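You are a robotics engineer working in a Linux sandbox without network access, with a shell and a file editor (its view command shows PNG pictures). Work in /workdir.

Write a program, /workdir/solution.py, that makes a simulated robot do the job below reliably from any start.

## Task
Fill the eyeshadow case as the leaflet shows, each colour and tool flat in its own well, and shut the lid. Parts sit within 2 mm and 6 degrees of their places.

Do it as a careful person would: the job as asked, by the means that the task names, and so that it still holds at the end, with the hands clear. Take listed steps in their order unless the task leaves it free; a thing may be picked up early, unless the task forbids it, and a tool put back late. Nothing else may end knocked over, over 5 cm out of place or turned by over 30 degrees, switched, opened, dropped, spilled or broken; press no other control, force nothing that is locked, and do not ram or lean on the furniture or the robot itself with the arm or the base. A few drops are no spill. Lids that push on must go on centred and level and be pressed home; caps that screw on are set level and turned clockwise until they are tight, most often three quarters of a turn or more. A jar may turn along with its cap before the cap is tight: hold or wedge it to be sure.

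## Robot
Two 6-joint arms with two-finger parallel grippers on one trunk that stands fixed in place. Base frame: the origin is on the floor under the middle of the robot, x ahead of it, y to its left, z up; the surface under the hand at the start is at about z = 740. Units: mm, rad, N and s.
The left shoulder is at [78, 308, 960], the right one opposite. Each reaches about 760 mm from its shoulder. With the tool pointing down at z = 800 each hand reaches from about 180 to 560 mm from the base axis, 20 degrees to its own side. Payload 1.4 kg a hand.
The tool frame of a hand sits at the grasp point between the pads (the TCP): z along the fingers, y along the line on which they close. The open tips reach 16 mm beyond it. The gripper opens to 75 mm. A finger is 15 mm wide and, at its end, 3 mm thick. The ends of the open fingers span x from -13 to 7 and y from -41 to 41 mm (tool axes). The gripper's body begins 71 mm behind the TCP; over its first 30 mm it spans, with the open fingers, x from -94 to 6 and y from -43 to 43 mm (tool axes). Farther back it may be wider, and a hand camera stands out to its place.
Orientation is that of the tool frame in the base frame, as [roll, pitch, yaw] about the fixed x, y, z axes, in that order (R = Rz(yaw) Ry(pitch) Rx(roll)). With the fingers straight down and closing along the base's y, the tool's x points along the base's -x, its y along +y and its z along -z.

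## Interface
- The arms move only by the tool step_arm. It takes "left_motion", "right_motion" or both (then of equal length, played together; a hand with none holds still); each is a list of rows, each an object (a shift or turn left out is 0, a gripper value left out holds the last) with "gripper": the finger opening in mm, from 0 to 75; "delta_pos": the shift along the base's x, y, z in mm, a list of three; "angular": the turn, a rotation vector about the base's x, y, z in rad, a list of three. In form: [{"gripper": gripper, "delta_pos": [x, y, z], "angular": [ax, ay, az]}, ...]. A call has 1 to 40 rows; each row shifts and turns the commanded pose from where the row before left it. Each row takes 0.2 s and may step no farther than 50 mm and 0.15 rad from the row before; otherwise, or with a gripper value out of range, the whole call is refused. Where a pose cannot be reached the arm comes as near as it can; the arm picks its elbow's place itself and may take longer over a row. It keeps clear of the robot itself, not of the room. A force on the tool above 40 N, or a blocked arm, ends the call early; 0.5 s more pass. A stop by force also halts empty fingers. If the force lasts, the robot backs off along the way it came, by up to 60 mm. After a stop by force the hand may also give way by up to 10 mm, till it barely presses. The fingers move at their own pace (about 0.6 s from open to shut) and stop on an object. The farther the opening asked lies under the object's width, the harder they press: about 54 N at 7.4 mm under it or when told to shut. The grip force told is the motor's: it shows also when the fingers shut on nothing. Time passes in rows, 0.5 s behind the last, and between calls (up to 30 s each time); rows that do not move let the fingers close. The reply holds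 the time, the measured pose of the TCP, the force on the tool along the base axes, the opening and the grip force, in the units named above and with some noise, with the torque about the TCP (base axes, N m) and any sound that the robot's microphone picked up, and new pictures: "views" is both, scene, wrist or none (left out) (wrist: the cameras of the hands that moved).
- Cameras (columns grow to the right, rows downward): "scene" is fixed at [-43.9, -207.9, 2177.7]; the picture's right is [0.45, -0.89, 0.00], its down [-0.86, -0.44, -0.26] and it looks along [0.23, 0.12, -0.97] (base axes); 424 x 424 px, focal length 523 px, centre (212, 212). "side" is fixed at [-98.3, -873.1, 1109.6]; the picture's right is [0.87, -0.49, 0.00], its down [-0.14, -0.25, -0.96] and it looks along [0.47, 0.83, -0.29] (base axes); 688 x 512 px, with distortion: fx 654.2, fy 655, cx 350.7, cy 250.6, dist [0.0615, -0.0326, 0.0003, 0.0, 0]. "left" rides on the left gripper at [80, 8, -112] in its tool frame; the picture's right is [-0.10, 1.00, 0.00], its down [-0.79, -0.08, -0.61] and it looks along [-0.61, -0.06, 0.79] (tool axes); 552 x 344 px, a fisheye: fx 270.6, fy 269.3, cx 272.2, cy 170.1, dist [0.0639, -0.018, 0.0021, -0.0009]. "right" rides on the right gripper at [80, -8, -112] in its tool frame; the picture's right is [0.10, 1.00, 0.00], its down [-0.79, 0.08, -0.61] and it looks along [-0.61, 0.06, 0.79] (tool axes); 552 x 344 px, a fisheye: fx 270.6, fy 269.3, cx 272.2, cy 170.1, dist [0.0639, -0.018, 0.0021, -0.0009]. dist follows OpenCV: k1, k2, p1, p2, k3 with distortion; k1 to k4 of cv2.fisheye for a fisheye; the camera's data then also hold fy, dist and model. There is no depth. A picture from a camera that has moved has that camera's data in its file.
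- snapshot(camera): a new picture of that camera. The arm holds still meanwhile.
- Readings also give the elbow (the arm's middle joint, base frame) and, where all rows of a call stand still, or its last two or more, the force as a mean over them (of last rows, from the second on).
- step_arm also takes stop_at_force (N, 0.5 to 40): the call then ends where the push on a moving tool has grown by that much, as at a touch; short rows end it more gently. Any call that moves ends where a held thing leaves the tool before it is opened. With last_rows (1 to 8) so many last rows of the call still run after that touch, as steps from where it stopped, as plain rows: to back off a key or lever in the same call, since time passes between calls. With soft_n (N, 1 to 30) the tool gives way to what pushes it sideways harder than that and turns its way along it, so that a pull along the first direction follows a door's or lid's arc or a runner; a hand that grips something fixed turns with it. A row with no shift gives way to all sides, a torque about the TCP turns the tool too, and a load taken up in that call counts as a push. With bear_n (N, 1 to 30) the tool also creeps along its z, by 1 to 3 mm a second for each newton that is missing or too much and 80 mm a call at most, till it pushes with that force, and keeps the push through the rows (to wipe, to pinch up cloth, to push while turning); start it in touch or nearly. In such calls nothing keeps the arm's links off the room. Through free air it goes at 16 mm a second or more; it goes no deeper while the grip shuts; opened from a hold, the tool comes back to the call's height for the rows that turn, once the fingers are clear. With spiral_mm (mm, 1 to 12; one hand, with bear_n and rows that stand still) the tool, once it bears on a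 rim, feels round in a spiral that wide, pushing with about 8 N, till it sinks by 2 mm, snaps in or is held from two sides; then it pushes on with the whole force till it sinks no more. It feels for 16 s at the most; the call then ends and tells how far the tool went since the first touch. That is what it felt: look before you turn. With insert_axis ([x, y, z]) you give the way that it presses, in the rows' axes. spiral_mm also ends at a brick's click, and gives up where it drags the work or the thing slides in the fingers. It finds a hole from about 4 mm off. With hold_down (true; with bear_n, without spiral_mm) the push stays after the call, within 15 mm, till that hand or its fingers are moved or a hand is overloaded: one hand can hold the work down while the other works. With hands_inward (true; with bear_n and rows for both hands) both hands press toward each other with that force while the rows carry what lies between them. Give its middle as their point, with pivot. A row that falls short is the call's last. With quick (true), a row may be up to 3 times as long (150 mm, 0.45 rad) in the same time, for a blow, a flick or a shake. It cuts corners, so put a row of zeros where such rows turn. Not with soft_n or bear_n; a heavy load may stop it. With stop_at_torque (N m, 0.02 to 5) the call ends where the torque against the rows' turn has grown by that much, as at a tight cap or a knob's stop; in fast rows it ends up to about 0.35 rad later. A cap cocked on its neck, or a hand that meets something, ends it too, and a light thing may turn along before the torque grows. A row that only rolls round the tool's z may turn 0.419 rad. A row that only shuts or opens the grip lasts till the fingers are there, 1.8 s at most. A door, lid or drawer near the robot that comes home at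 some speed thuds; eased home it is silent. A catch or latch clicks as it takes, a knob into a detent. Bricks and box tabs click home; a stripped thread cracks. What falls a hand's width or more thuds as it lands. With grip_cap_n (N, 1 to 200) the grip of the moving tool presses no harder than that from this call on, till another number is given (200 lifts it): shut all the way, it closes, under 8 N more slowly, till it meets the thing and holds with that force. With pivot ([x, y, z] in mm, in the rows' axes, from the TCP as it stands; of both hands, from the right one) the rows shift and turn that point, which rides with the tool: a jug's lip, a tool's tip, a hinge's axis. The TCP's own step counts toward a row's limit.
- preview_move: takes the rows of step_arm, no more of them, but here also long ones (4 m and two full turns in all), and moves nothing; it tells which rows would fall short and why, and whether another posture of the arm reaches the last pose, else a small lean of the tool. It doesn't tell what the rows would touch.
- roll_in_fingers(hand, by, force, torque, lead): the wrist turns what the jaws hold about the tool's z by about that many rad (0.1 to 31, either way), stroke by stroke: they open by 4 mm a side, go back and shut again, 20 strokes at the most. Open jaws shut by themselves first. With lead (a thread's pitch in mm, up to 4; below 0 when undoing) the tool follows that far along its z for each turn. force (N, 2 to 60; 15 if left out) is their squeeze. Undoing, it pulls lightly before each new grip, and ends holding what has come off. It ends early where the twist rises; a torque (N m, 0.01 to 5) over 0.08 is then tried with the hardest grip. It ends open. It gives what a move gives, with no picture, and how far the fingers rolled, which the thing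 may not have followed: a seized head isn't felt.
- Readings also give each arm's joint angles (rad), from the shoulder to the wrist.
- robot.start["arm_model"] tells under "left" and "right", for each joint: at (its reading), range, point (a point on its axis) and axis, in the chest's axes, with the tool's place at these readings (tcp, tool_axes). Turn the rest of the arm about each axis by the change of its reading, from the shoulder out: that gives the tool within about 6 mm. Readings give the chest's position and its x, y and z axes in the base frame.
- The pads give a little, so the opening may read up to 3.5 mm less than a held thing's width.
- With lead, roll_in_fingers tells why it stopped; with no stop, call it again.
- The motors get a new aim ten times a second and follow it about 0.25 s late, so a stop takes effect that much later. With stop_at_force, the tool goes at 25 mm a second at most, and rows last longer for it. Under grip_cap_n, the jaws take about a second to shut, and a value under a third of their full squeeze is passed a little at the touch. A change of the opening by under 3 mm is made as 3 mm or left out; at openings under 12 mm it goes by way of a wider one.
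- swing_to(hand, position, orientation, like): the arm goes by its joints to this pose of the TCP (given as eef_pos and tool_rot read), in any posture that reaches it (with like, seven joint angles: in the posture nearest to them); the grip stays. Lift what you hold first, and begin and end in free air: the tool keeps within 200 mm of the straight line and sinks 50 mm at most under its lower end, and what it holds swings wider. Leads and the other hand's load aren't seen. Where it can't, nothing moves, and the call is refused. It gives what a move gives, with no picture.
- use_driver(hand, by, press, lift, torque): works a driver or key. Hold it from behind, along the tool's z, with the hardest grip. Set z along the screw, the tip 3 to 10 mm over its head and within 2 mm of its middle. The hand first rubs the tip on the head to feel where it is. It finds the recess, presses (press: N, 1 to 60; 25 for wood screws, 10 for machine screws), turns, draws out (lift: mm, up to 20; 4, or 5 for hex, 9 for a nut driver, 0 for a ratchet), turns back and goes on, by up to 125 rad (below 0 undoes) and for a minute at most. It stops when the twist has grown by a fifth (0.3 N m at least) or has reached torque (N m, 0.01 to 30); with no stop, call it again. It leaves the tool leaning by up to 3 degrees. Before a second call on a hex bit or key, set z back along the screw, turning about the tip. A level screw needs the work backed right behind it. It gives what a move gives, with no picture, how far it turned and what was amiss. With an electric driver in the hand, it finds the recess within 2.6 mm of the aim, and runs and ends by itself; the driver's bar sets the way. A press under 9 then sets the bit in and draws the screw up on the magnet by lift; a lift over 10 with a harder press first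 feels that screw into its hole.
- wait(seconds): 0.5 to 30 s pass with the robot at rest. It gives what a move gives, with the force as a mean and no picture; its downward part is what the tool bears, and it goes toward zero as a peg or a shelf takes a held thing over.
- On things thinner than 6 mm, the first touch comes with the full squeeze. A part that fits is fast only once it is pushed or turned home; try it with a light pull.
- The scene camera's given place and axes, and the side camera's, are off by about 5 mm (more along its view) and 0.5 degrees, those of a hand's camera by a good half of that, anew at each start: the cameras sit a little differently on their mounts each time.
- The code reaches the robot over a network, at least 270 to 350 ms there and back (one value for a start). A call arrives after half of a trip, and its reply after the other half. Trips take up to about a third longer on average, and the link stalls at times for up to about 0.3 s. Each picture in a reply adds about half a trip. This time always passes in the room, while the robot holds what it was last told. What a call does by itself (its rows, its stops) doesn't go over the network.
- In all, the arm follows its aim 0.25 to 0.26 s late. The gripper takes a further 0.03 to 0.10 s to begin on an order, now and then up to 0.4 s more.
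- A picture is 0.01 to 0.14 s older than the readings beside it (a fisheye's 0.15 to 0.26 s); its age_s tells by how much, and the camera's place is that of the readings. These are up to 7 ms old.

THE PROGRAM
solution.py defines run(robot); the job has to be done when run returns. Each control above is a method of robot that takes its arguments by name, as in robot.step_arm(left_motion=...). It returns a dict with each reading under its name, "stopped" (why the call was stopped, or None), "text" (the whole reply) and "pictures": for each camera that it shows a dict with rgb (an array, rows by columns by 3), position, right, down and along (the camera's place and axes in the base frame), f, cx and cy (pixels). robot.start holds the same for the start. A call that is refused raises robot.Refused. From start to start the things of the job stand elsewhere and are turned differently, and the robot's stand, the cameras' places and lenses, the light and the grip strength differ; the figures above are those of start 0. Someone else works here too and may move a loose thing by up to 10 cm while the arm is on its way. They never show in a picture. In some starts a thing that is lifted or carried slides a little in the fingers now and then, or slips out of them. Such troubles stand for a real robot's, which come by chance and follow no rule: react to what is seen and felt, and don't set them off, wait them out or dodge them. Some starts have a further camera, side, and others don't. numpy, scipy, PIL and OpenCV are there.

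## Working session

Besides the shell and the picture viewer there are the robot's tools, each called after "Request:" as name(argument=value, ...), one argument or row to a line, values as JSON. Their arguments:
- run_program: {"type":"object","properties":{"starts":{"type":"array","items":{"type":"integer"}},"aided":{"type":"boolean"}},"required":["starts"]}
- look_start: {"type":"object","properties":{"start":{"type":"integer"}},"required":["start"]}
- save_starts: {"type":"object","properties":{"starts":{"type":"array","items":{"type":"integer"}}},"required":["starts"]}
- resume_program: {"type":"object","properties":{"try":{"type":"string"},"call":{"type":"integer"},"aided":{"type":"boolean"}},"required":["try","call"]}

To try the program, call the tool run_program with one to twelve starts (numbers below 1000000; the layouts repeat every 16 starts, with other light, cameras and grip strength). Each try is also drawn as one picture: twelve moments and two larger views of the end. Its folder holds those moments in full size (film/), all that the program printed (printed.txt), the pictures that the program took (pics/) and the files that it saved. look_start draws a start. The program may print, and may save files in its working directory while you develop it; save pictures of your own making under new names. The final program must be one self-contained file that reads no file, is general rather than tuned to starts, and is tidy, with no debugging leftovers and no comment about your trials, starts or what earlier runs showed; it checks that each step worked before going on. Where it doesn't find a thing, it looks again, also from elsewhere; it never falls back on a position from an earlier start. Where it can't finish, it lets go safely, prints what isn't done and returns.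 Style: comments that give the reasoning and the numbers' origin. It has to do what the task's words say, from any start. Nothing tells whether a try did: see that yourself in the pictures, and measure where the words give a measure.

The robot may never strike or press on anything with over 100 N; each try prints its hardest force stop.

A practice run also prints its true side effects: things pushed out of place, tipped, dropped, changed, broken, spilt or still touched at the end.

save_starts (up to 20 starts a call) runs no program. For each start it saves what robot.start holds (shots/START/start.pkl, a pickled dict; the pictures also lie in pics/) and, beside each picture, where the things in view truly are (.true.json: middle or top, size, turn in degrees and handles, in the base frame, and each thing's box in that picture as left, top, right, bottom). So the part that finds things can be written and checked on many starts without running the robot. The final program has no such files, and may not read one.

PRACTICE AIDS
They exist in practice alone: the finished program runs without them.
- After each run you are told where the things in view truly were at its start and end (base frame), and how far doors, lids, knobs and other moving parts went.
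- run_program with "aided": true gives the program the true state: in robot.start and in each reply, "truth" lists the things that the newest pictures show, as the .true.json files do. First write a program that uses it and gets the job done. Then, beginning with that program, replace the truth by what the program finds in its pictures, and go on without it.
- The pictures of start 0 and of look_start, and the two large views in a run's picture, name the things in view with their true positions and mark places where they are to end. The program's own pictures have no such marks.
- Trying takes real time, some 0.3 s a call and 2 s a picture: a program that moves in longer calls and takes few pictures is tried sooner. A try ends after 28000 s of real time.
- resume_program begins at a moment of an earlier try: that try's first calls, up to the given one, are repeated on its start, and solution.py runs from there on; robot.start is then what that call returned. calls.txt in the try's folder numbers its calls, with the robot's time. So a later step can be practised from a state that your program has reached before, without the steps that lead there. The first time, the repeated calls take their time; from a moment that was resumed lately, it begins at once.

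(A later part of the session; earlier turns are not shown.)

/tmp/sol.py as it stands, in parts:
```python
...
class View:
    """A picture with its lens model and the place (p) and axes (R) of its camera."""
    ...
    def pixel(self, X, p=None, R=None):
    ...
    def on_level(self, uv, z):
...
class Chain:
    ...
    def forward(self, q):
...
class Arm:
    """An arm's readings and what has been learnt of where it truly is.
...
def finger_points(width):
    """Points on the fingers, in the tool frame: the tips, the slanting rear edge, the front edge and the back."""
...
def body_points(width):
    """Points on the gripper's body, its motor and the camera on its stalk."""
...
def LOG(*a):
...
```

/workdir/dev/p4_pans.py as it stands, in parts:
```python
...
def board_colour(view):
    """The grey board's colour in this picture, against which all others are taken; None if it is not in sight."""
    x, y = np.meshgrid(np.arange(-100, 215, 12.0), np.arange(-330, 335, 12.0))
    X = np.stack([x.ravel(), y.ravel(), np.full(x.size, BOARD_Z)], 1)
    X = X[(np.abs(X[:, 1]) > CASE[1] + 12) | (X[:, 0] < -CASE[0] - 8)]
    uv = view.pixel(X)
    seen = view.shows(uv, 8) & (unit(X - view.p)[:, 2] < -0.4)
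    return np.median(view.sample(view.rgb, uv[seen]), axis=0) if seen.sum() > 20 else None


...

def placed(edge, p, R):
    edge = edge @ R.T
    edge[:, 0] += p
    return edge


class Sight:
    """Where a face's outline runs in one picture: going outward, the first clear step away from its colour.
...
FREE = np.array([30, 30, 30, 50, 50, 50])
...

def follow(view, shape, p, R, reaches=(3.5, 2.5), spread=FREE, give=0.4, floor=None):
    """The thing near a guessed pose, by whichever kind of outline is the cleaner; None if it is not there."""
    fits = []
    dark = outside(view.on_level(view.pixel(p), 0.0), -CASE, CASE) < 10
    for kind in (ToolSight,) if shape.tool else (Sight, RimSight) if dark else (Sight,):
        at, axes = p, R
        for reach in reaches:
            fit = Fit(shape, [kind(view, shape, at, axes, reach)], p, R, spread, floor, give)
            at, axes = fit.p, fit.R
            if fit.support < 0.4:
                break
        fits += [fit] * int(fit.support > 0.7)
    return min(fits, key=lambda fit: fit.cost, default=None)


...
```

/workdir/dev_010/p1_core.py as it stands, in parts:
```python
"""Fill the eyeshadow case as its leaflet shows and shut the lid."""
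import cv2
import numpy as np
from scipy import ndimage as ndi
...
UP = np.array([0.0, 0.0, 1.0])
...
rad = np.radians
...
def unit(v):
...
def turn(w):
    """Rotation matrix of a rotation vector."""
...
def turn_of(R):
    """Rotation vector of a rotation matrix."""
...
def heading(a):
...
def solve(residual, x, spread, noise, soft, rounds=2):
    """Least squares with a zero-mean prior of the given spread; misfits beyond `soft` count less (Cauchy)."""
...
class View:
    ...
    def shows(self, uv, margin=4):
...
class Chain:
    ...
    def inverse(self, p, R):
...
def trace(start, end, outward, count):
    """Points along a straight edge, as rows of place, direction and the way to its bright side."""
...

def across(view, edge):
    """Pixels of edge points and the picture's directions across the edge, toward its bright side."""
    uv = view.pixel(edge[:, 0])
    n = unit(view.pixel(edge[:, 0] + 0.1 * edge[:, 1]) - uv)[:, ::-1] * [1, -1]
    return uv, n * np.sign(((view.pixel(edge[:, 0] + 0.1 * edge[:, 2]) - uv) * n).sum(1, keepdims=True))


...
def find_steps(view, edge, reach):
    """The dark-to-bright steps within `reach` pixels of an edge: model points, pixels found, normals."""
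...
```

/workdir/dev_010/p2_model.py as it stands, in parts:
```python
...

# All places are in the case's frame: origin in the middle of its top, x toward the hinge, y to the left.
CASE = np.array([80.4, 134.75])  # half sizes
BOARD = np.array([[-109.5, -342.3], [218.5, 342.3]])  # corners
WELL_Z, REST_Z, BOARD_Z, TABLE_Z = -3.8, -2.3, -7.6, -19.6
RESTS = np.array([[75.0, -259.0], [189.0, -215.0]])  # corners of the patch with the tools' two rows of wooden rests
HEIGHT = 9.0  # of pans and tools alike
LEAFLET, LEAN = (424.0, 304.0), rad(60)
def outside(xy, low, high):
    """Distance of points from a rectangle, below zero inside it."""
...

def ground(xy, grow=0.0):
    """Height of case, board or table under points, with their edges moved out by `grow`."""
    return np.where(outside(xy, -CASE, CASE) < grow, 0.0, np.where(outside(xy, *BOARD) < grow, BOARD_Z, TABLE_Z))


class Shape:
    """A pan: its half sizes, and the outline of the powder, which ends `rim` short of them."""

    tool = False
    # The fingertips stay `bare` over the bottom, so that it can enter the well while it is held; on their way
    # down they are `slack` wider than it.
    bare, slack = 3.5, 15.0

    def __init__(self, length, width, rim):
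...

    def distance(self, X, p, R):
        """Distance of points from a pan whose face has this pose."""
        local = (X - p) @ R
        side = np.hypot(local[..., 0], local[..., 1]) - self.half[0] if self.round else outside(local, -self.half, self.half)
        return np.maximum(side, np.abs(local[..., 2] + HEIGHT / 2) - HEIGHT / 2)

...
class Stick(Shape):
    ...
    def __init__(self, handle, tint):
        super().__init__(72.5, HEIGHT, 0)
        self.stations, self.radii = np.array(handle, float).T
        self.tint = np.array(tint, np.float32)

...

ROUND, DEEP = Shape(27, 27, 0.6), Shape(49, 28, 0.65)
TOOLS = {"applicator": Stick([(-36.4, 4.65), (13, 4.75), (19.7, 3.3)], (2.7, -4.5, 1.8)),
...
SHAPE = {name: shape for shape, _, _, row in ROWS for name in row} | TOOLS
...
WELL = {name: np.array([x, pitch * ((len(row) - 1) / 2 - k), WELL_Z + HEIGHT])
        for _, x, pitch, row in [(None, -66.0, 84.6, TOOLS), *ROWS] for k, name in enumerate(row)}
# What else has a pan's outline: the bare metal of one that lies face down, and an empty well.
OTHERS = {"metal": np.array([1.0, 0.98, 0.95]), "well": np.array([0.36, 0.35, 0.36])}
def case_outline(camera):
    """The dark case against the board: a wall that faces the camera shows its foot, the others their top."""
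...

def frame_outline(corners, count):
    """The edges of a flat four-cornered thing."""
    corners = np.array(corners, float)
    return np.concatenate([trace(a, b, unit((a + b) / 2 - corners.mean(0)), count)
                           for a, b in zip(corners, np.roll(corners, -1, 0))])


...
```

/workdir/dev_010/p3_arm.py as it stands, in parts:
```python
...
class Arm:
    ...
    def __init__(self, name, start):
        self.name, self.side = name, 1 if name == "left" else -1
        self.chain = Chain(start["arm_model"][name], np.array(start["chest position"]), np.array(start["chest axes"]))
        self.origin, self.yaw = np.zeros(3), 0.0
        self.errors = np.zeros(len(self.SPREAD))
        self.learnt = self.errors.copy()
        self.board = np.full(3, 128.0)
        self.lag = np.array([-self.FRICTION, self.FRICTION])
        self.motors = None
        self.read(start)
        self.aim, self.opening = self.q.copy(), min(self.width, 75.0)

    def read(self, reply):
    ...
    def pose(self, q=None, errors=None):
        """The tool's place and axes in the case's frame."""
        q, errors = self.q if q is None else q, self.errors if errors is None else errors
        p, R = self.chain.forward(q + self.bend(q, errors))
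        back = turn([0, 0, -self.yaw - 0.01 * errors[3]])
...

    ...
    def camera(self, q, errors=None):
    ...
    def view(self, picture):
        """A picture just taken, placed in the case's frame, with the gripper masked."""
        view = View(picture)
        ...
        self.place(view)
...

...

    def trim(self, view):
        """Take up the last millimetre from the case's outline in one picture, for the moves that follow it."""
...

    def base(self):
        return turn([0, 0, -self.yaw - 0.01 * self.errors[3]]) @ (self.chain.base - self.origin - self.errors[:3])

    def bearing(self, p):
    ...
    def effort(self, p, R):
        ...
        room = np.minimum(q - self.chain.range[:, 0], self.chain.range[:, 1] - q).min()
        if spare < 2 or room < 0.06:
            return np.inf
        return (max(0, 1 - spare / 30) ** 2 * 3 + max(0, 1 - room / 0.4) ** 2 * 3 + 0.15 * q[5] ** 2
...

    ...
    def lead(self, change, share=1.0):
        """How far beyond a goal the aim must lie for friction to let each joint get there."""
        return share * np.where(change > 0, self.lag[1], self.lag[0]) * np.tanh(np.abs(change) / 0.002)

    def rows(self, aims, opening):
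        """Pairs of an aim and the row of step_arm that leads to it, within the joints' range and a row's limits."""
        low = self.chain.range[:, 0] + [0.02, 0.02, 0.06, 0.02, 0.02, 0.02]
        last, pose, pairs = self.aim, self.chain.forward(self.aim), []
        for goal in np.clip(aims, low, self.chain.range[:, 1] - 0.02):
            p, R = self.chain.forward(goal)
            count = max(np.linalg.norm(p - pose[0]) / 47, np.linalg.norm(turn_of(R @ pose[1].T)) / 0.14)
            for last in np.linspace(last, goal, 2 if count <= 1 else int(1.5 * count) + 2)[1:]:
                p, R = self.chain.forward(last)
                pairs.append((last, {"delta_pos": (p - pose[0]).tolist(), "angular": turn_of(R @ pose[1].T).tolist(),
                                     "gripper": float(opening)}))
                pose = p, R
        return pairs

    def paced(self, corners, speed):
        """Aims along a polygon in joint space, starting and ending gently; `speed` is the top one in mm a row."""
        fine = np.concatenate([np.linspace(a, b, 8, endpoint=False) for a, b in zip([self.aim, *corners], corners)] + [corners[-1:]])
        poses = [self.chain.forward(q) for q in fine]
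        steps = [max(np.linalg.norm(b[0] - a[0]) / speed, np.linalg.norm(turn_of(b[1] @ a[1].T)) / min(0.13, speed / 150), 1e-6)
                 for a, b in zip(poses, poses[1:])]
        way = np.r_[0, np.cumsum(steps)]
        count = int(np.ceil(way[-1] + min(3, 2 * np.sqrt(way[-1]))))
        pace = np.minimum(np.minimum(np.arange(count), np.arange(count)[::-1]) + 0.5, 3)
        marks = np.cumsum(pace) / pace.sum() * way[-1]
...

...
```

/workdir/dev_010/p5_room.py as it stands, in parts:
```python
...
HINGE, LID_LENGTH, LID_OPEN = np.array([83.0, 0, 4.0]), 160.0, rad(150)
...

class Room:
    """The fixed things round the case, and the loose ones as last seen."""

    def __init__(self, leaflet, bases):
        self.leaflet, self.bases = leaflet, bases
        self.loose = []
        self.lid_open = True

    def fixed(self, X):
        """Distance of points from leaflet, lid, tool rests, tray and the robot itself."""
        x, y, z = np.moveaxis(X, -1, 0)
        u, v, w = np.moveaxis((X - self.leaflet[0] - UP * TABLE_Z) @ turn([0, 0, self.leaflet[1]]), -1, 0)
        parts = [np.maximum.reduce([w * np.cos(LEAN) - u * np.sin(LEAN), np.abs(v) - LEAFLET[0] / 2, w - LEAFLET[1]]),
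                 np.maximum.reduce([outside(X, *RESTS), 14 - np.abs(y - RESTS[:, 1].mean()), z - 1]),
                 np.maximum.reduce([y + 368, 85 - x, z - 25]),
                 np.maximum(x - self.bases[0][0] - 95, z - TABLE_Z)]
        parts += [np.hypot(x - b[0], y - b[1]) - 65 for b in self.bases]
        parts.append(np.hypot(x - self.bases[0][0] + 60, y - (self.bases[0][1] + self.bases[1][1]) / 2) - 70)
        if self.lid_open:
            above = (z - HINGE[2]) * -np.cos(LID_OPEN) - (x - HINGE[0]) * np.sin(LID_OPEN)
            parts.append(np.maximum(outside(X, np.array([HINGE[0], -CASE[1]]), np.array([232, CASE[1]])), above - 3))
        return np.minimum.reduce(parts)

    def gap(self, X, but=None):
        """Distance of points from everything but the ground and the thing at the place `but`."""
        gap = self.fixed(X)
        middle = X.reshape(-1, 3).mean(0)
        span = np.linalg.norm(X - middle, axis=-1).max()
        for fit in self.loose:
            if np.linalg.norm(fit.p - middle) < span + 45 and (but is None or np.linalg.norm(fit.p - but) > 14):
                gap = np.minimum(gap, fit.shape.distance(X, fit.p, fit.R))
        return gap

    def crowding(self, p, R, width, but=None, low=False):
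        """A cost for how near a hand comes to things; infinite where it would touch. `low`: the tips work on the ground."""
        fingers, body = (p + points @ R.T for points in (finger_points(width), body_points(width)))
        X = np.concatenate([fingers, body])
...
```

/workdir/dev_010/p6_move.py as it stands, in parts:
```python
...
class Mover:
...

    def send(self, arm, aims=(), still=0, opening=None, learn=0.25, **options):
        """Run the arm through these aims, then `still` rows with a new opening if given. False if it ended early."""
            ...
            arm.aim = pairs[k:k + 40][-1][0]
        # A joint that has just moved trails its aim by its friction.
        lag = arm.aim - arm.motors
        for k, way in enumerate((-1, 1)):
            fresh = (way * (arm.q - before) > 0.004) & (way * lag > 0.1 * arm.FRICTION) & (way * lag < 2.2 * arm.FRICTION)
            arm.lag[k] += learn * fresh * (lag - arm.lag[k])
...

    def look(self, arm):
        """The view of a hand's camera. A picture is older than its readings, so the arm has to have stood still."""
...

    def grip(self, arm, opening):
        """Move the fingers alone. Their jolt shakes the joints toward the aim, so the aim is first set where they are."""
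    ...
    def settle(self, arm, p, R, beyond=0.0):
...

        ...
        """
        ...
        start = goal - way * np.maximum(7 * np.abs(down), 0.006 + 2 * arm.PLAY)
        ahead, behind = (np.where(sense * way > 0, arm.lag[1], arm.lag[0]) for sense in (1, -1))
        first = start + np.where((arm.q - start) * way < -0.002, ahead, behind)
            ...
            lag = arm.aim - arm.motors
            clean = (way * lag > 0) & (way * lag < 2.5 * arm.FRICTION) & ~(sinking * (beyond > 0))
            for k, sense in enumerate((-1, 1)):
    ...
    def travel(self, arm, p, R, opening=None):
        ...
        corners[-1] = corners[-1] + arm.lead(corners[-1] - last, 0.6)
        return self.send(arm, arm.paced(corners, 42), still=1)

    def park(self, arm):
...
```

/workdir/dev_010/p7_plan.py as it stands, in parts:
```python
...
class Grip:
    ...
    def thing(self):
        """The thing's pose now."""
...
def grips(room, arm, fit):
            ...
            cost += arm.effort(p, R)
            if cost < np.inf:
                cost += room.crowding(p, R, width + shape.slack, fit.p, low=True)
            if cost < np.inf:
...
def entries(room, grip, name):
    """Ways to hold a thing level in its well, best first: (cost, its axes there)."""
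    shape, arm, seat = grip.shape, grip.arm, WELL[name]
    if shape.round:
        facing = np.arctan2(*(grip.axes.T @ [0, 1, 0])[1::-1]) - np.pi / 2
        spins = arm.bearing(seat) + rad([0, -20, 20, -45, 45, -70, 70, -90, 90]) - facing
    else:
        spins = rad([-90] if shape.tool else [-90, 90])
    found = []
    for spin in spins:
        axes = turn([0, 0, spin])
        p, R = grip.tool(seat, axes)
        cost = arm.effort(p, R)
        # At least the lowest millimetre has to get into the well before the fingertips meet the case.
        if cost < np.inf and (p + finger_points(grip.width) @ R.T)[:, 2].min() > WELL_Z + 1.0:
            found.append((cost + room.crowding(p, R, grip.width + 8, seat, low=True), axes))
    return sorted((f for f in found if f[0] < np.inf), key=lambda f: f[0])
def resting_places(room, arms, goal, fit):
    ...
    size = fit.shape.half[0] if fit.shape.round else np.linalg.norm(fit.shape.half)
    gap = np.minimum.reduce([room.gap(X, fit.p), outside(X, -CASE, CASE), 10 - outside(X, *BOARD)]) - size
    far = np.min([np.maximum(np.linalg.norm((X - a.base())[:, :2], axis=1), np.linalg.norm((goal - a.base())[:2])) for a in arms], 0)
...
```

```bash
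cd /workdir/dev && cat > t_tmp.py <<'E'
from lib import *
for run in ('010_start12','010_start0','010_start6'):
    r=pickle.load(open(f'/workdir/runs/{run}/rec.pkl','rb')); V={v['call']:v for v in r['views']}; seen=[]
    for l in open(f'/workdir/runs/{run}/log.txt'):
        w=l.split()
        if len(w)>3 and w[2]=='TEXT' and 'out of reach' in l:
            c=int(w[0])+1
            if c in V:
                a=Arm(V[c]['hand'],r['start']); p,R=a.chain.forward(V[c]['q']); 
                if all(np.linalg.norm(p-s)>45 for s in seen): seen.append(p); print(run[9:],c,a.name,p.round(),'z',R[:,2],'x',R[:,0],np.degrees(V[c]['q']).round(),l.split(': ')[-1][:40].strip())
E
python3 t_tmp.py; python3 - <<'E'
import pickle,numpy as np
s=pickle.load(open('/workdir/shots/0/start.pkl','rb')); print(np.degrees(s['arm_model']['right']['range']).round().tolist(), np.round(s['arm_model']['right']['point']).tolist())
E
```

```text
12 419 right [206. -54. 827.] z [-0.03 -0.03 -1.  ] x [-0.55 -0.83  0.04] [ 59.  24. 113.  46.  90.   2.] the arm would meet the robot's body; sho
12 1576 left [355. 296. 882.] z [ 0.09 -0.01 -1.  ] x [-1.    0.01 -0.09] [  0.  13. 112.  50.  89.  -0.] the arm would meet the other arm; short
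12 2076 left [210. 197. 849.] z [ 0.06 -0.1  -0.99] x [-0.9   0.42 -0.1 ] [ 30.  -8. 142.  39.  87.   5.] the arm would meet the robot's body; sho
0 698 right [211.  13. 815.] z [-0.33  0.34 -0.88] x [ 0.56 -0.68 -0.47] [ 58.  24. 116.  34.  63. -71.] the arm would meet the robot's body; sho
0 799 left [198. 128. 798.] z [-0.24  0.51 -0.83] x [-0.25  0.79  0.56] [ 57.  45. 102.  67.  94. -13.] the arm would meet the robot's body; sho
0 1482 left [366. 266. 901.] z [-0.04 -0.01 -1.  ] x [-0.99  0.11  0.04] [ 6. 22. 97. 64. 89. -0.] the arm would meet the other arm; short
0 2157 left [313.  68. 822.] z [ 0.59 -0.1  -0.8 ] x [-0.8   0.11 -0.6 ] [ 49.  11. 136.   3. 112.  35.] the arm would meet the robot's body; sho
6 827 right [233. -24. 823.] z [ 0.27  0.62 -0.74] x [-0.27 -0.69 -0.68] [ 55.   3. 151. -16.  82. -10.] the arm would meet the robot's body; sho
6 840 left [240. -68. 812.] z [-0.04 -0.04 -1.  ] x [ 0.55  0.83 -0.06] [ 68.  42.  86.  51.  87. -56.] the arm would meet the robot's body; sho
6 852 left [204.  61. 820.] z [-0.03 -0.01 -1.  ] x [-0.51  0.86  0.01] [ 58.  22. 117.  41.  88.  -1.] the arm would meet the robot's body; sho
6 918 left [190. 182. 807.] z [-0.25  0.16 -0.96] x [-0.78  0.55  0.3 ] [ 40.  21. 129.  47.  88.   4.] the arm would meet the robot's body; sho
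6 923 right [ 196. -176.  846.] z [ 0.07  0.01 -1.  ] x [-0.75 -0.65 -0.06] [ 44.  -4. 140.  41.  92.   3.] the arm would meet the robot's body; sho
6 929 right [ 205. -109.  818.] z [ 0.05  0.05 -1.  ] x [-0.75 -0.65 -0.07] [ 51.  11. 132.  33.  91.  10.] the arm would meet the robot's body; sho
6 1062 right [ 243. -147.  854.] z [ 0.71  0.08 -0.7 ] x [-0.69 -0.05 -0.72] [ 56. -22. 160.   9. 123.  41.] the arm would meet the robot's body; sho
6 1900 right [203. -51. 849.] z [ 0.08  0.06 -1.  ] x [-0.48 -0.87 -0.09] [ 61.  15. 117.  42.  92.   0.] the arm would meet the robot's body; sho
6 2463 right [ 315. -190.  852.] z [ 0.72  0.07 -0.69] x [-0.69 -0.07 -0.72] [ 31. -15. 159.  -7. 108.  18.] the arm would meet the robot's body; sho
6 2839 left [193. 111. 815.] z [ 0.08 -0.1  -0.99] x [-0.84  0.53 -0.12] [ 51.   7. 138.  29.  90.  19.] the arm would meet the robot's body; sho
6 2924 left [269.  43. 811.] z [ 0.36  0.29 -0.89] x [-0.71 -0.53 -0.46] [ 57.  26. 113.  44. 117.  95.] the arm would meet the robot's body; sho
6 3334 right [ 266. -214.  852.] z [ 0.63 -0.32 -0.71] x [-0.6   0.37 -0.71] [ 44. -16. 154.  24. 132.  67.] the arm would meet the robot's body; sho
6 3365 right [278. -47. 831.] z [ 0.48  0.4  -0.78] x [-0.56 -0.54 -0.63] [ 52.   4. 144.  -6.  98.   7.] the arm would meet the robot's body; sho
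[[-148.0, 173.0], [-88.0, 118.0], [0.0, 0.0], [2.0, 175.0], [-88.0, 88.0], [2.0, 178.0], [-118.0, 118.0]] [[60.0, -300.0, -41.0], [79.0, -295.0, 0.0], [79.0, -295.0, 0.0], [128.0, -283.0, 259.0], [371.0, -221.0, 286.0], [410.0, -211.0, 213.0], [372.0, -221.0, 177.0]]
```

View /workdir/start0/pics/000_side.png

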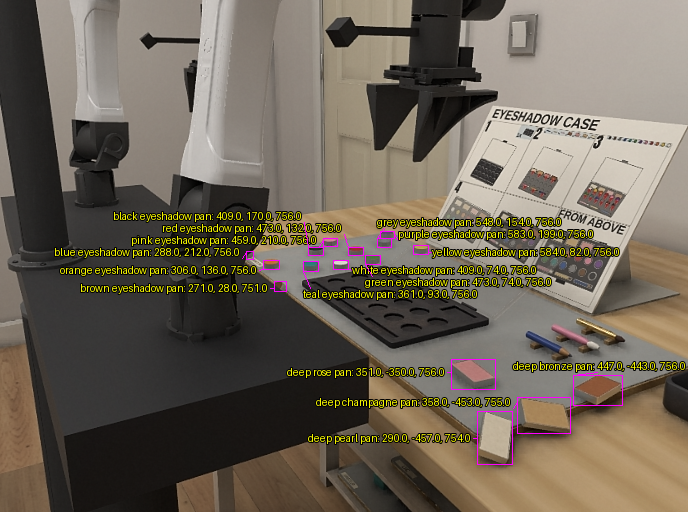

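```bash
cd /workdir/dev && cat > t_tmp.py <<'E'
from lib import *
st=pickle.load(open('/workdir/shots/0/start.pkl','rb')); v=View(st['pictures']['side']); sc=View(st['pictures']['scene'])
for z in (830,840,850,860): print(z,v.pixel(np.array([60,-300,z])),v.pixel(np.array([60,300,z])),'corners',v.on_level(np.array([[368,358],[64,430.],[150,184]]),z)[:,:2].round().tolist(),'pole',v.on_level(np.array([[45,262.]]),z).round())
for run in ('010_start12','010_start0','010_start6'):
    r=pickle.load(open(f'/workdir/runs/{run}/rec.pkl','rb')); V={v['call']:v for v in r['views']}; seen=[]
    for l in open(f'/workdir/runs/{run}/log.txt'):
        w=l.split()
        if len(w)>3 and w[2]=='TEXT' and 'body' in l:
            c=int(w[0])+1
            if c in V:
                a=Arm(V[c]['hand'],r['start']); p,R=a.chain.forward(V[c]['q']); 
                if all(np.linalg.norm(p-s)>45 for s in seen):
                    seen.append(p); wd=V[c]['width']; o=[]
                    for P in (finger_points(wd),body_points(wd)[:18],body_points(wd)[18:26],body_points(wd)[26:]):
                        X=p+P@R.T; d=np.c_[X[:,0]-150,X[:,2]-850]; o.append(np.linalg.norm(np.maximum(d,0),axis=1).min())
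                    print(c,np.round(o),round(wd),np.round(np.linalg.norm((X-a.chain.base)[:,:2],axis=1).min()))
E
python3 t_tmp.py
```

```text
830 [200.99 354.99] [ 94.75 220.9 ] corners [[196.0, -385.0], [-70.0, -375.0], [220.0, 588.0]] pole [[-38.  91. 830.]]
840 [200.33 345.46] [ 94.07 215.23] corners [[186.0, -403.0], [-71.0, -392.0], [209.0, 536.0]] pole [[-40.  57. 840.]]
850 [199.67 335.84] [ 93.38 209.52] corners [[175.0, -420.0], [-72.0, -410.0], [197.0, 483.0]] pole [[-42.  22. 850.]]
860 [198.99 326.14] [ 92.7  203.79] corners [[165.0, -438.0], [-73.0, -428.0], [186.0, 431.0]] pole [[-44. -12. 860.]]
419 [ 19.  43. 133.  74.] 57 191.0
2076 [ 43.  71. 156.  82.] 45 69.0
698 [ 20.  47. 131. 117.] 61 299.0
799 [17. 18. 74. 79.] 45 196.0
2157 [125. 103. 118.  14.] 46 215.0
827 [21. 17. 93.  3.] 61 169.0
840 [ 28.  33. 120. 126.] 45 347.0
852 [ 20.  38. 128.  65.] 45 180.0
918 [ 16.  30. 123.  74.] 45 114.0
923 [ 17.  58. 149.  84.] 61 78.0
929 [ 19.  33. 126.  55.] 61 129.0
1062 [ 61.  57. 108.   5.] 61 120.0
1900 [ 18.  61. 152.  84.] 64 179.0
2463 [127. 105. 119.  15.] 45 125.0
2839 [ 15.  31. 117.  46.] 45 118.0
2924 [ 72.  62. 113.   8.] 45 324.0
3334 [ 68.  61. 109.   4.] 45 154.0
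3365 [ 74.  63. 112.  11.] 45 180.0
```

```bash
cd /workdir/dev && python3 - <<'E'
def sub(f,*pairs):
    s=open(f).read()
    for a,b in zip(pairs[::2],pairs[1::2]):
        assert s.count(a)==1,(f,a,s.count(a)); s=s.replace(a,b)
    open(f,'w').write(s)
def cut(f,a,b,new):
    s=open(f).read(); i=s.index(a); j=s.index(b,i) if b else len(s); open(f,'w').write(s[:i]+new+s[j:])
open('ed.py','w').write('''def sub(f,*pairs):
    s=open(f).read()
    for a,b in zip(pairs[::2],pairs[1::2]):
        assert s.count(a)==1,(f,a,s.count(a)); s=s.replace(a,b)
    open(f,'w').write(s)
def cut(f,a,b,new):
    s=open(f).read(); i=s.index(a); j=s.index(b,i) if b else len(s); open(f,'w').write(s[:i]+new+s[j:])
''')
# ---- core
sub('p4_pans.py','''def placed(edge, p, R):
    edge = edge @ R.T
    edge[:, 0] += p
    return edge


''','')
sub('p1_core.py','''def across(view, edge):''','''def placed(edge, p, R):
    edge = edge @ R.T
    edge[:, 0] += p
    return edge


def across(view, edge):''','import cv2\n','import copy\n\nimport cv2\n')
# ---- model
sub('p2_model.py',"# All places are in the case's frame: origin in the middle of its top, x toward the hinge, y to the left.",
"# Places count from the middle of the case's top as it stands at first: x toward the hinge, y to the left.")
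cut('p2_model.py','def ground(','class Shape','''class Case:
    """Where the case stands. It is light and lies loose on the board, so a push may shift it."""

    def __init__(self):
        self.p, self.R = np.zeros(3), np.eye(3)

    def local(self, X):
        return (X - self.p) @ self.R

    def pose(self, p, R):
        """A pose that is given relative to the case."""
        return self.p + self.R @ p, self.R @ R

    def distance(self, X):
        return outside(self.local(X), -CASE, CASE)

    def seat(self, name):
        return self.pose(WELL[name], SEATED)


case = Case()


def ground(X, grow=0.0):
    """Height of case, board or table under points, with their edges moved out by `grow`."""
    return np.where(case.distance(X) < grow, 0.0, np.where(outside(X, *BOARD) < grow, BOARD_Z, TABLE_Z))


''')
sub('p2_model.py','''# What else has a pan's outline''','''SEATED = turn([0, 0, -np.pi / 2])
# What else has a pan's outline''','''def frame_outline(''','''def well_outline(camera, name):
    """An empty well's rim where the shaded wall under it faces the camera. It is 0.9 mm wider all round than its thing."""
    shape = SHAPE[name]
    edge = shape.edge[::2].copy()
    edge[:, 0] += edge[:, 2] * np.abs(edge[:, 2, :2]).dot(shape.well - shape.face)[:, None] ** (not shape.round)
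    edge = placed(edge, WELL[name] * [1, 1, 0], SEATED)
    return edge[(unit(camera - edge[:, 0]) * edge[:, 2]).sum(1) < -0.3]


def frame_outline(''')
cut('p2_model.py','def well_outline','def frame_outline','''def well_outline(camera, name):
    """An empty well's rim, where the shaded wall under it faces the camera."""
    edge = placed(SHAPE[name].well, WELL[name] * [1, 1, 0], SEATED)
    return edge[(unit(camera - edge[:, 0]) * edge[:, 2]).sum(1) < -0.3]


''')
cut('p2_model.py','class Shape','    def distance(self, X, p, R)','''def rim_outline(half):
    """A circle or a rectangle with these half sizes, but for its corners."""
    if half[0] == half[1]:
        out = np.array([heading(a) for a in np.arange(48) * np.pi / 24])
        return np.stack([out * half[0], np.cross(UP, out), out], 1)
    sides = []
    for axis in (0, 1):
        for sign in (-1, 1):
            out, run = sign * np.eye(3)[axis], np.eye(3)[1 - axis] * (half[1 - axis] - 2)
            sides.append(trace(out * half[axis] - run, out * half[axis] + run, out, 10 + 8 * axis))
    return np.concatenate(sides)


class Shape:
    """A pan: its size, the outline of the powder, which ends `rim` short of that, and the outline of its well."""

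    tool = False
    # The fingertips stay `bare` over the bottom, so that it can enter the well while it is held; on their way
    # down they are `slack` wider than it.
    bare, slack = 3.5, 15.0

    def __init__(self, size, rim, well):
        self.round = size[0] == size[1]
        self.half = np.array(size) / 2
        self.moments = (self.half - rim) / (2 if self.round else np.sqrt(3))
        self.edge, self.well = rim_outline(self.half - rim), rim_outline(np.array(well) / 2)[::2]
        square = np.array([[x, y, 0] for x in (-1, 0, 1) for y in (-1, 0, 1) if x or y])
        self.corners = (self.edge[::2, 2] if self.round else square) * [*self.half, 0]

''')
sub('p2_model.py','super().__init__(72.5, HEIGHT, 0)','super().__init__((72.5, HEIGHT), 0, (74.3, 11.2))',
'Shape(27, 27, 0.6), Shape(49, 28, 0.65)','Shape((27, 27), 0.6, (28.86, 28.86)), Shape((49, 28), 0.65, (51.0, 29.7))')
# ---- arm
cut('p3_arm.py','    def trim(','    def base(','''    def trim(self, view, empty):
        """Fit the case's place, and the arm's last errors, to the edges of the case and of these wells in one picture.

        Gives the view relative to the case, or None if the case is not about there.
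        """
        spread = np.array([3, 3, 1.5, 0.8, 0.15, 0.15, 0.2, 0.2, 0.2])

        def state(x):
            return case.p + np.r_[x[:2], 0], case.R @ turn(0.01 * x[2] * UP), self.learnt + np.r_[0, 0, x[3], 0, x[4:], np.zeros(9)]

        def eye(x):
            at, axes, errors = state(x)
            p, R = self.camera(view.q, errors)
            return (p - at) @ axes, axes.T @ R

        near, x = copy.copy(view), np.zeros(len(spread))
        for reach in (12, 6, 3, 2.5):
            near.p, near.R = eye(x)
            edge = np.concatenate([case_outline(near.p)] + [well_outline(near.p, name) for name in empty if reach < 4])
            X, uv, n = find_steps(near, edge, reach)
            x = solve(lambda x: ((near.pixel(X, *eye(x)) - uv) * n).sum(1), x, spread, 1.0, max(0.5, reach / 6), rounds=1)
        near.p, near.R = eye(x)
        support = (np.abs(((near.pixel(X) - uv) * n).sum(1)) < 1).sum() / max(near.shows(near.pixel(edge[:, 0]), 6).sum(), 30)
        LOG('trim', x, support) #DEV
        if support < 0.35:
            return None
        case.p, case.R, self.errors = state(x)
        view.p, view.R = self.camera(view.q)
        return near

''')
cut('p3_arm.py','    def rows(','    def paced(','''    def rows(self, aims, opening):
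        """Pairs of a row of step_arm and the pose that it commands, along these aims and within a row's limits.

        The robot drops steps of a small fraction of a millimetre, so these are saved up for a later row.
        """
        low = self.chain.range[:, 0] + [0.02, 0.02, 0.06, 0.02, 0.02, 0.02]
        last, (at, axes), pairs = self.aim, self.command, []
        for goal in np.clip(aims, low, self.chain.range[:, 1] - 0.02):
            p, R = self.chain.forward(goal)
            count = max(np.linalg.norm(p - at) / 47, np.linalg.norm(turn_of(R @ axes.T)) / 0.14)
            for last in np.linspace(last, goal, 2 if count <= 1 else int(1.5 * count) + 2)[1:]:
                p, R = self.chain.forward(last)
                shift, turned = (p - at).round(1), turn_of(R @ axes.T).round(3)
                shift, turned = shift * (np.abs(shift).max() > 0.25), turned * (np.abs(turned).max() > 0.0015)
                at, axes = at + shift, turn(turned) @ axes
                pairs.append(({"delta_pos": shift.tolist(), "angular": turned.tolist(), "gripper": opening}, (at, axes)))
        return pairs

    @property
    def aim(self):
        return self.chain.inverse(*self.command)[0]

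''')
sub('p3_arm.py','''        self.aim, self.opening = self.q.copy(), min(self.width, 75.0)
''','''        self.command, self.opening = self.chain.forward(self.q), min(self.width, 75.0)
        self.adrift = True  # the robot's own idea of the command may differ by some millimetres
        self.refused = []  # places that the robot would not go to
''',"""        if spare < 2 or room < 0.06:
""","""        if spare < 2 or room < 0.06 or any(np.abs(q - bad).max() < 0.1 for bad in self.refused):
""","self.refused = []  # places that the robot would not go to","self.refused = []  # postures that the robot would not take",
"""        return share * np.where(change > 0, self.lag[1], self.lag[0]) * np.tanh(np.abs(change) / 0.002)""",
"""        return share * np.where(change > 0, self.lag[1] + self.PLAY, self.lag[0] - self.PLAY) * np.tanh(np.abs(change) / 0.002)""",
"The tool's place and axes in the case's frame.","The tool's true place and axes.","A picture just taken, placed in the case's frame, with the gripper masked.","A picture just taken, with its camera's true place and the gripper masked.")
sub('p4_pans.py',"X = X[(np.abs(X[:, 1]) > CASE[1] + 12) | (X[:, 0] < -CASE[0] - 8)]","X = X[(np.abs(case.local(X)[:, 1]) > CASE[1] + 12) | (case.local(X)[:, 0] < -CASE[0] - 8)]",
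"""def follow(view, shape, p, R, reaches=(3.5, 2.5), spread=FREE, give=0.4, floor=None):""","""def follow(view, shape, p, R, reaches=(3.5, 2.5), spread=FREE, give=0.4, floor=None, dark=False):""",
"dark = outside(view.on_level(view.pixel(p), 0.0), -CASE, CASE) < 10","dark = dark or case.distance(view.on_level(view.pixel(p), 0.0)) < 10")
# ---- room
cut('p5_room.py','class Room','    def crowding','''class Room:
    """The fixed things round the case, and the loose ones as last seen."""

    def __init__(self, leaflet, bases):
        self.leaflet, self.bases = leaflet, np.array(bases)
        self.loose, self.filled = [], []
        self.lid_open = True

    def fixed(self, X):
        """Distance of points from leaflet, tool rests, tray, lid and the robot itself."""
        x, y, z = np.moveaxis(X, -1, 0)
        u, v, w = np.moveaxis((X - self.leaflet[0] - UP * TABLE_Z) @ turn([0, 0, self.leaflet[1]]), -1, 0)
        # The arms stand on a plate that begins 63 mm under their swivels and juts 110 mm ahead of them.
        ahead = (X - self.bases[0]) @ np.cross(unit(self.bases[0] - self.bases[1]), UP)
        parts = [np.maximum.reduce([w * np.cos(LEAN) - u * np.sin(LEAN), np.abs(v) - LEAFLET[0] / 2, w - LEAFLET[1]]),
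                 np.maximum.reduce([outside(X, *RESTS), 14 - np.abs(y - RESTS[:, 1].mean()), z - 1]),
                 np.maximum.reduce([y + 368, 85 - x, z - 25]),
                 np.maximum(ahead - 110, z - self.bases[0, 2] + 63)]
        parts += [np.hypot(x - b[0], y - b[1]) - 72 for b in self.bases]
        if self.lid_open:
            X = case.local(X)
            above = (X - HINGE) @ [-np.sin(LID_OPEN), 0, -np.cos(LID_OPEN)]
            parts.append(np.maximum(outside(X, np.array([HINGE[0], -CASE[1]]), np.array([232, CASE[1]])), above - 3))
        return np.minimum.reduce(parts)

    def gap(self, X, but=None):
        """Distance of points from everything but the ground and the thing at the place `but`."""
        gap = self.fixed(X)
        middle = X.reshape(-1, 3).mean(0)
        span = np.linalg.norm(X - middle, axis=-1).max()
        for shape, p, R in [(f.shape, f.p, f.R) for f in self.loose] + [(SHAPE[name], *case.seat(name)) for name in self.filled]:
            if np.linalg.norm(p - middle) < span + 45 and (but is None or np.linalg.norm(p - but) > 14):
                gap = np.minimum(gap, shape.distance(X, p, R))
        return gap

''')
# ---- mover
cut('p6_move.py','    def send(','        # A joint that has just moved','''    def note_reply(self, reply):
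        self.reply = reply
        for arm in self.arms:
            arm.read(reply)

    def send(self, arm, aims=(), still=0, opening=None, learn=0.25, **options):
        """Run the arm through these aims, then `still` rows with a new opening if given. False if it ended early."""
        before = arm.q
        pairs = arm.rows(aims, arm.opening) if len(aims) else []
        arm.opening = arm.opening if opening is None else float(np.clip(opening, 0, 75))
        pairs += [({"gripper": arm.opening}, pairs[-1][1] if pairs else arm.command)] * still
        for k in range(0, len(pairs), 40):
            self.note_reply(self.robot.step_arm(**{arm.name + "_motion": [row for row, _ in pairs[k:k + 40]]}, **options))
            # After a stop, or a row that fell short, the robot counts the next shift from about where the tool is.
            if self.reply["stopped"] or "out of reach" in self.reply["text"]:
                LOG('STOPPED', self.reply["stopped"], arm.name, arm.pose()[0], arm.pose()[1][:, 2], np.degrees(arm.q).round()) #DEV
                arm.command, arm.adrift = arm.chain.forward(arm.motors), True
                return False
            arm.command = pairs[k:k + 40][-1][1]
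''')
sub('p6_move.py','''        lag = arm.aim - arm.motors
        for k, way in enumerate((-1, 1)):
            fresh = (way * (arm.q - before) > 0.004) &''','''        lag = arm.aim - arm.motors
        for k, way in enumerate((-1, 1)):
            fresh = (way * (arm.q - before) > 0.004) & (not arm.adrift) &''',
'''    def look(self, arm):''','''    def anchor(self, arm):
        """In free air: give the command as a whole pose, so that the robot and the program agree on it again."""
        p, R = arm.command
        try:
            self.note_reply(self.robot.swing_to(hand=arm.name, position=p.tolist(), like=self.reply[arm.name + "_joint angles"],
                                                orientation=Rotation.from_matrix(R).as_euler("xyz").tolist()))
            arm.adrift = bool(self.reply["stopped"])
        except self.robot.Refused as why:
            LOG('anchor refused', why) #DEV
            pass

    def look(self, arm):''',
"ahead, behind = (np.where(sense * way > 0, arm.lag[1], arm.lag[0]) for sense in (1, -1))","ahead, behind = arm.lead(way), arm.lead(-way)",
"clean = (way * lag > 0) & (way * lag < 2.5 * arm.FRICTION) & ~(sinking * (beyond > 0))","clean = (way * lag > 0) & (way * lag < 2.5 * arm.FRICTION) & (beyond == 0)",
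'''        return self.send(arm, arm.paced(corners, 42), still=1)
''','''        arrived = self.send(arm, arm.paced(corners, 42), still=1)
        if arrived and arm.adrift:
            self.anchor(arm)
        elif not arrived and not self.reply["stopped"]:
            arm.refused.append(corners[-1])
        return arrived
''')
# ---- plan
sub('p7_plan.py','''    shape, arm, seat = grip.shape, grip.arm, WELL[name]
''','''    shape, arm, (seat, square) = grip.shape, grip.arm, case.seat(name)
''','''        spins = arm.bearing(seat) + rad([0, -20, 20, -45, 45, -70, 70, -90, 90]) - facing
    else:
        spins = rad([-90] if shape.tool else [-90, 90])
    found = []
    for spin in spins:
        axes = turn([0, 0, spin])
''','''        turns = [turn(UP * (arm.bearing(seat) + spin - facing)) for spin in rad([0, -20, 20, -45, 45, -70, 70, -90, 90])]
    else:
        turns = [square] if shape.tool else [square, square @ turn(UP * np.pi)]
    found = []
    for axes in turns:
''','''        # At least the lowest millimetre has to get into the well before the fingertips meet the case.
        if cost < np.inf and (p + finger_points(grip.width) @ R.T)[:, 2].min() > WELL_Z + 1.0:
''','''        if cost < np.inf:
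''',"outside(X, -CASE, CASE), 10","case.distance(X), 10")
E
grep -n "WELL\[" p7_plan.py; cat t_plan.py | cut -c1-200; grep -o '"left_joint[^:]*' -r ../runs/010_start0/calls.txt | head -1; python3 -c "
import pickle; print([k for k in pickle.load(open('/workdir/shots/0/start.pkl','rb'))])"
```

```text
from lib import *
import json
sys.path.insert(0,'..')
from tr import truth
class FakeRobot: pass
for s in map(int,sys.argv[1:]):
    S=pickle.load(open(f'../shots/{s}/start.pkl','rb')); r=FakeRobot(); r.start=S; j=Job(r)
    p,yaw,leaf,sc=find_station(S['pictures']['scene'])
    for a in j.arms: a.origin,a.yaw=p,yaw
    j.room=Room(leaf,[a.base() for a in j.arms]); T=truth(s); F={}
    for n,t in T.items():
        n=n.replace(' eyeshadow pan','').replace('deep ','').replace(' pan',''); c=turn([0,0,-yaw])@(np.array(t['centre'])-p); c[2]+=.5
        if t['tilt']>3: continue
        f=Fit.__new__(Fit); f.shape=SHAPE[n]; f.R=turn([0,0,rad(t['yaw'])-yaw]); f.p=c+4.5*UP; f.flat=True; f.floor=f.p[2]-9; f.name=n; f.tilt=0; F[n]=f
    for n,x in (('pencil',86.3),('applicator',131.8),('brush',177)):
        f=Fit.__new__(Fit); f.shape=SHAPE[n]; f.R=turn([0,0,-np.pi/2]); f.p=np.array([x,-236.5,6.7]); f.flat=True; f.floor=REST_Z; f.name=n; F[n]=f
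    j.room.loose=list(F.values()); out=[]
    for n,f in F.items():
        t=time.time()
        try: g,d=j.plan(f); out.append(f"{n[:3]}:{g.arm.name[0]}{g.kind[1]}{'' if d else '*'}"+(f"({g.cost:.0f})" if g.cost>2 else ''))
        except AttributeError as e: out.append(f'{n}:NONE{f.p.round()}')
    print(s,p,round(yaw,2),' '.join(out))
['stopped', 'text', 'time_s', 'left_eef_pos', 'left_tool_rot', 'left_contact_force', 'left_moment', 'left_grip_width', 'left_grip_force', 'left_joint angles', 'left_elbow', 'right_eef_pos', 'right_tool_rot', 'right_contact_force', 'right_moment', 'right_grip_width', 'right_grip_force', 'right_joint angles', 'right_elbow', 'chest position', 'chest axes', 'pictures', 'arm_model']
```

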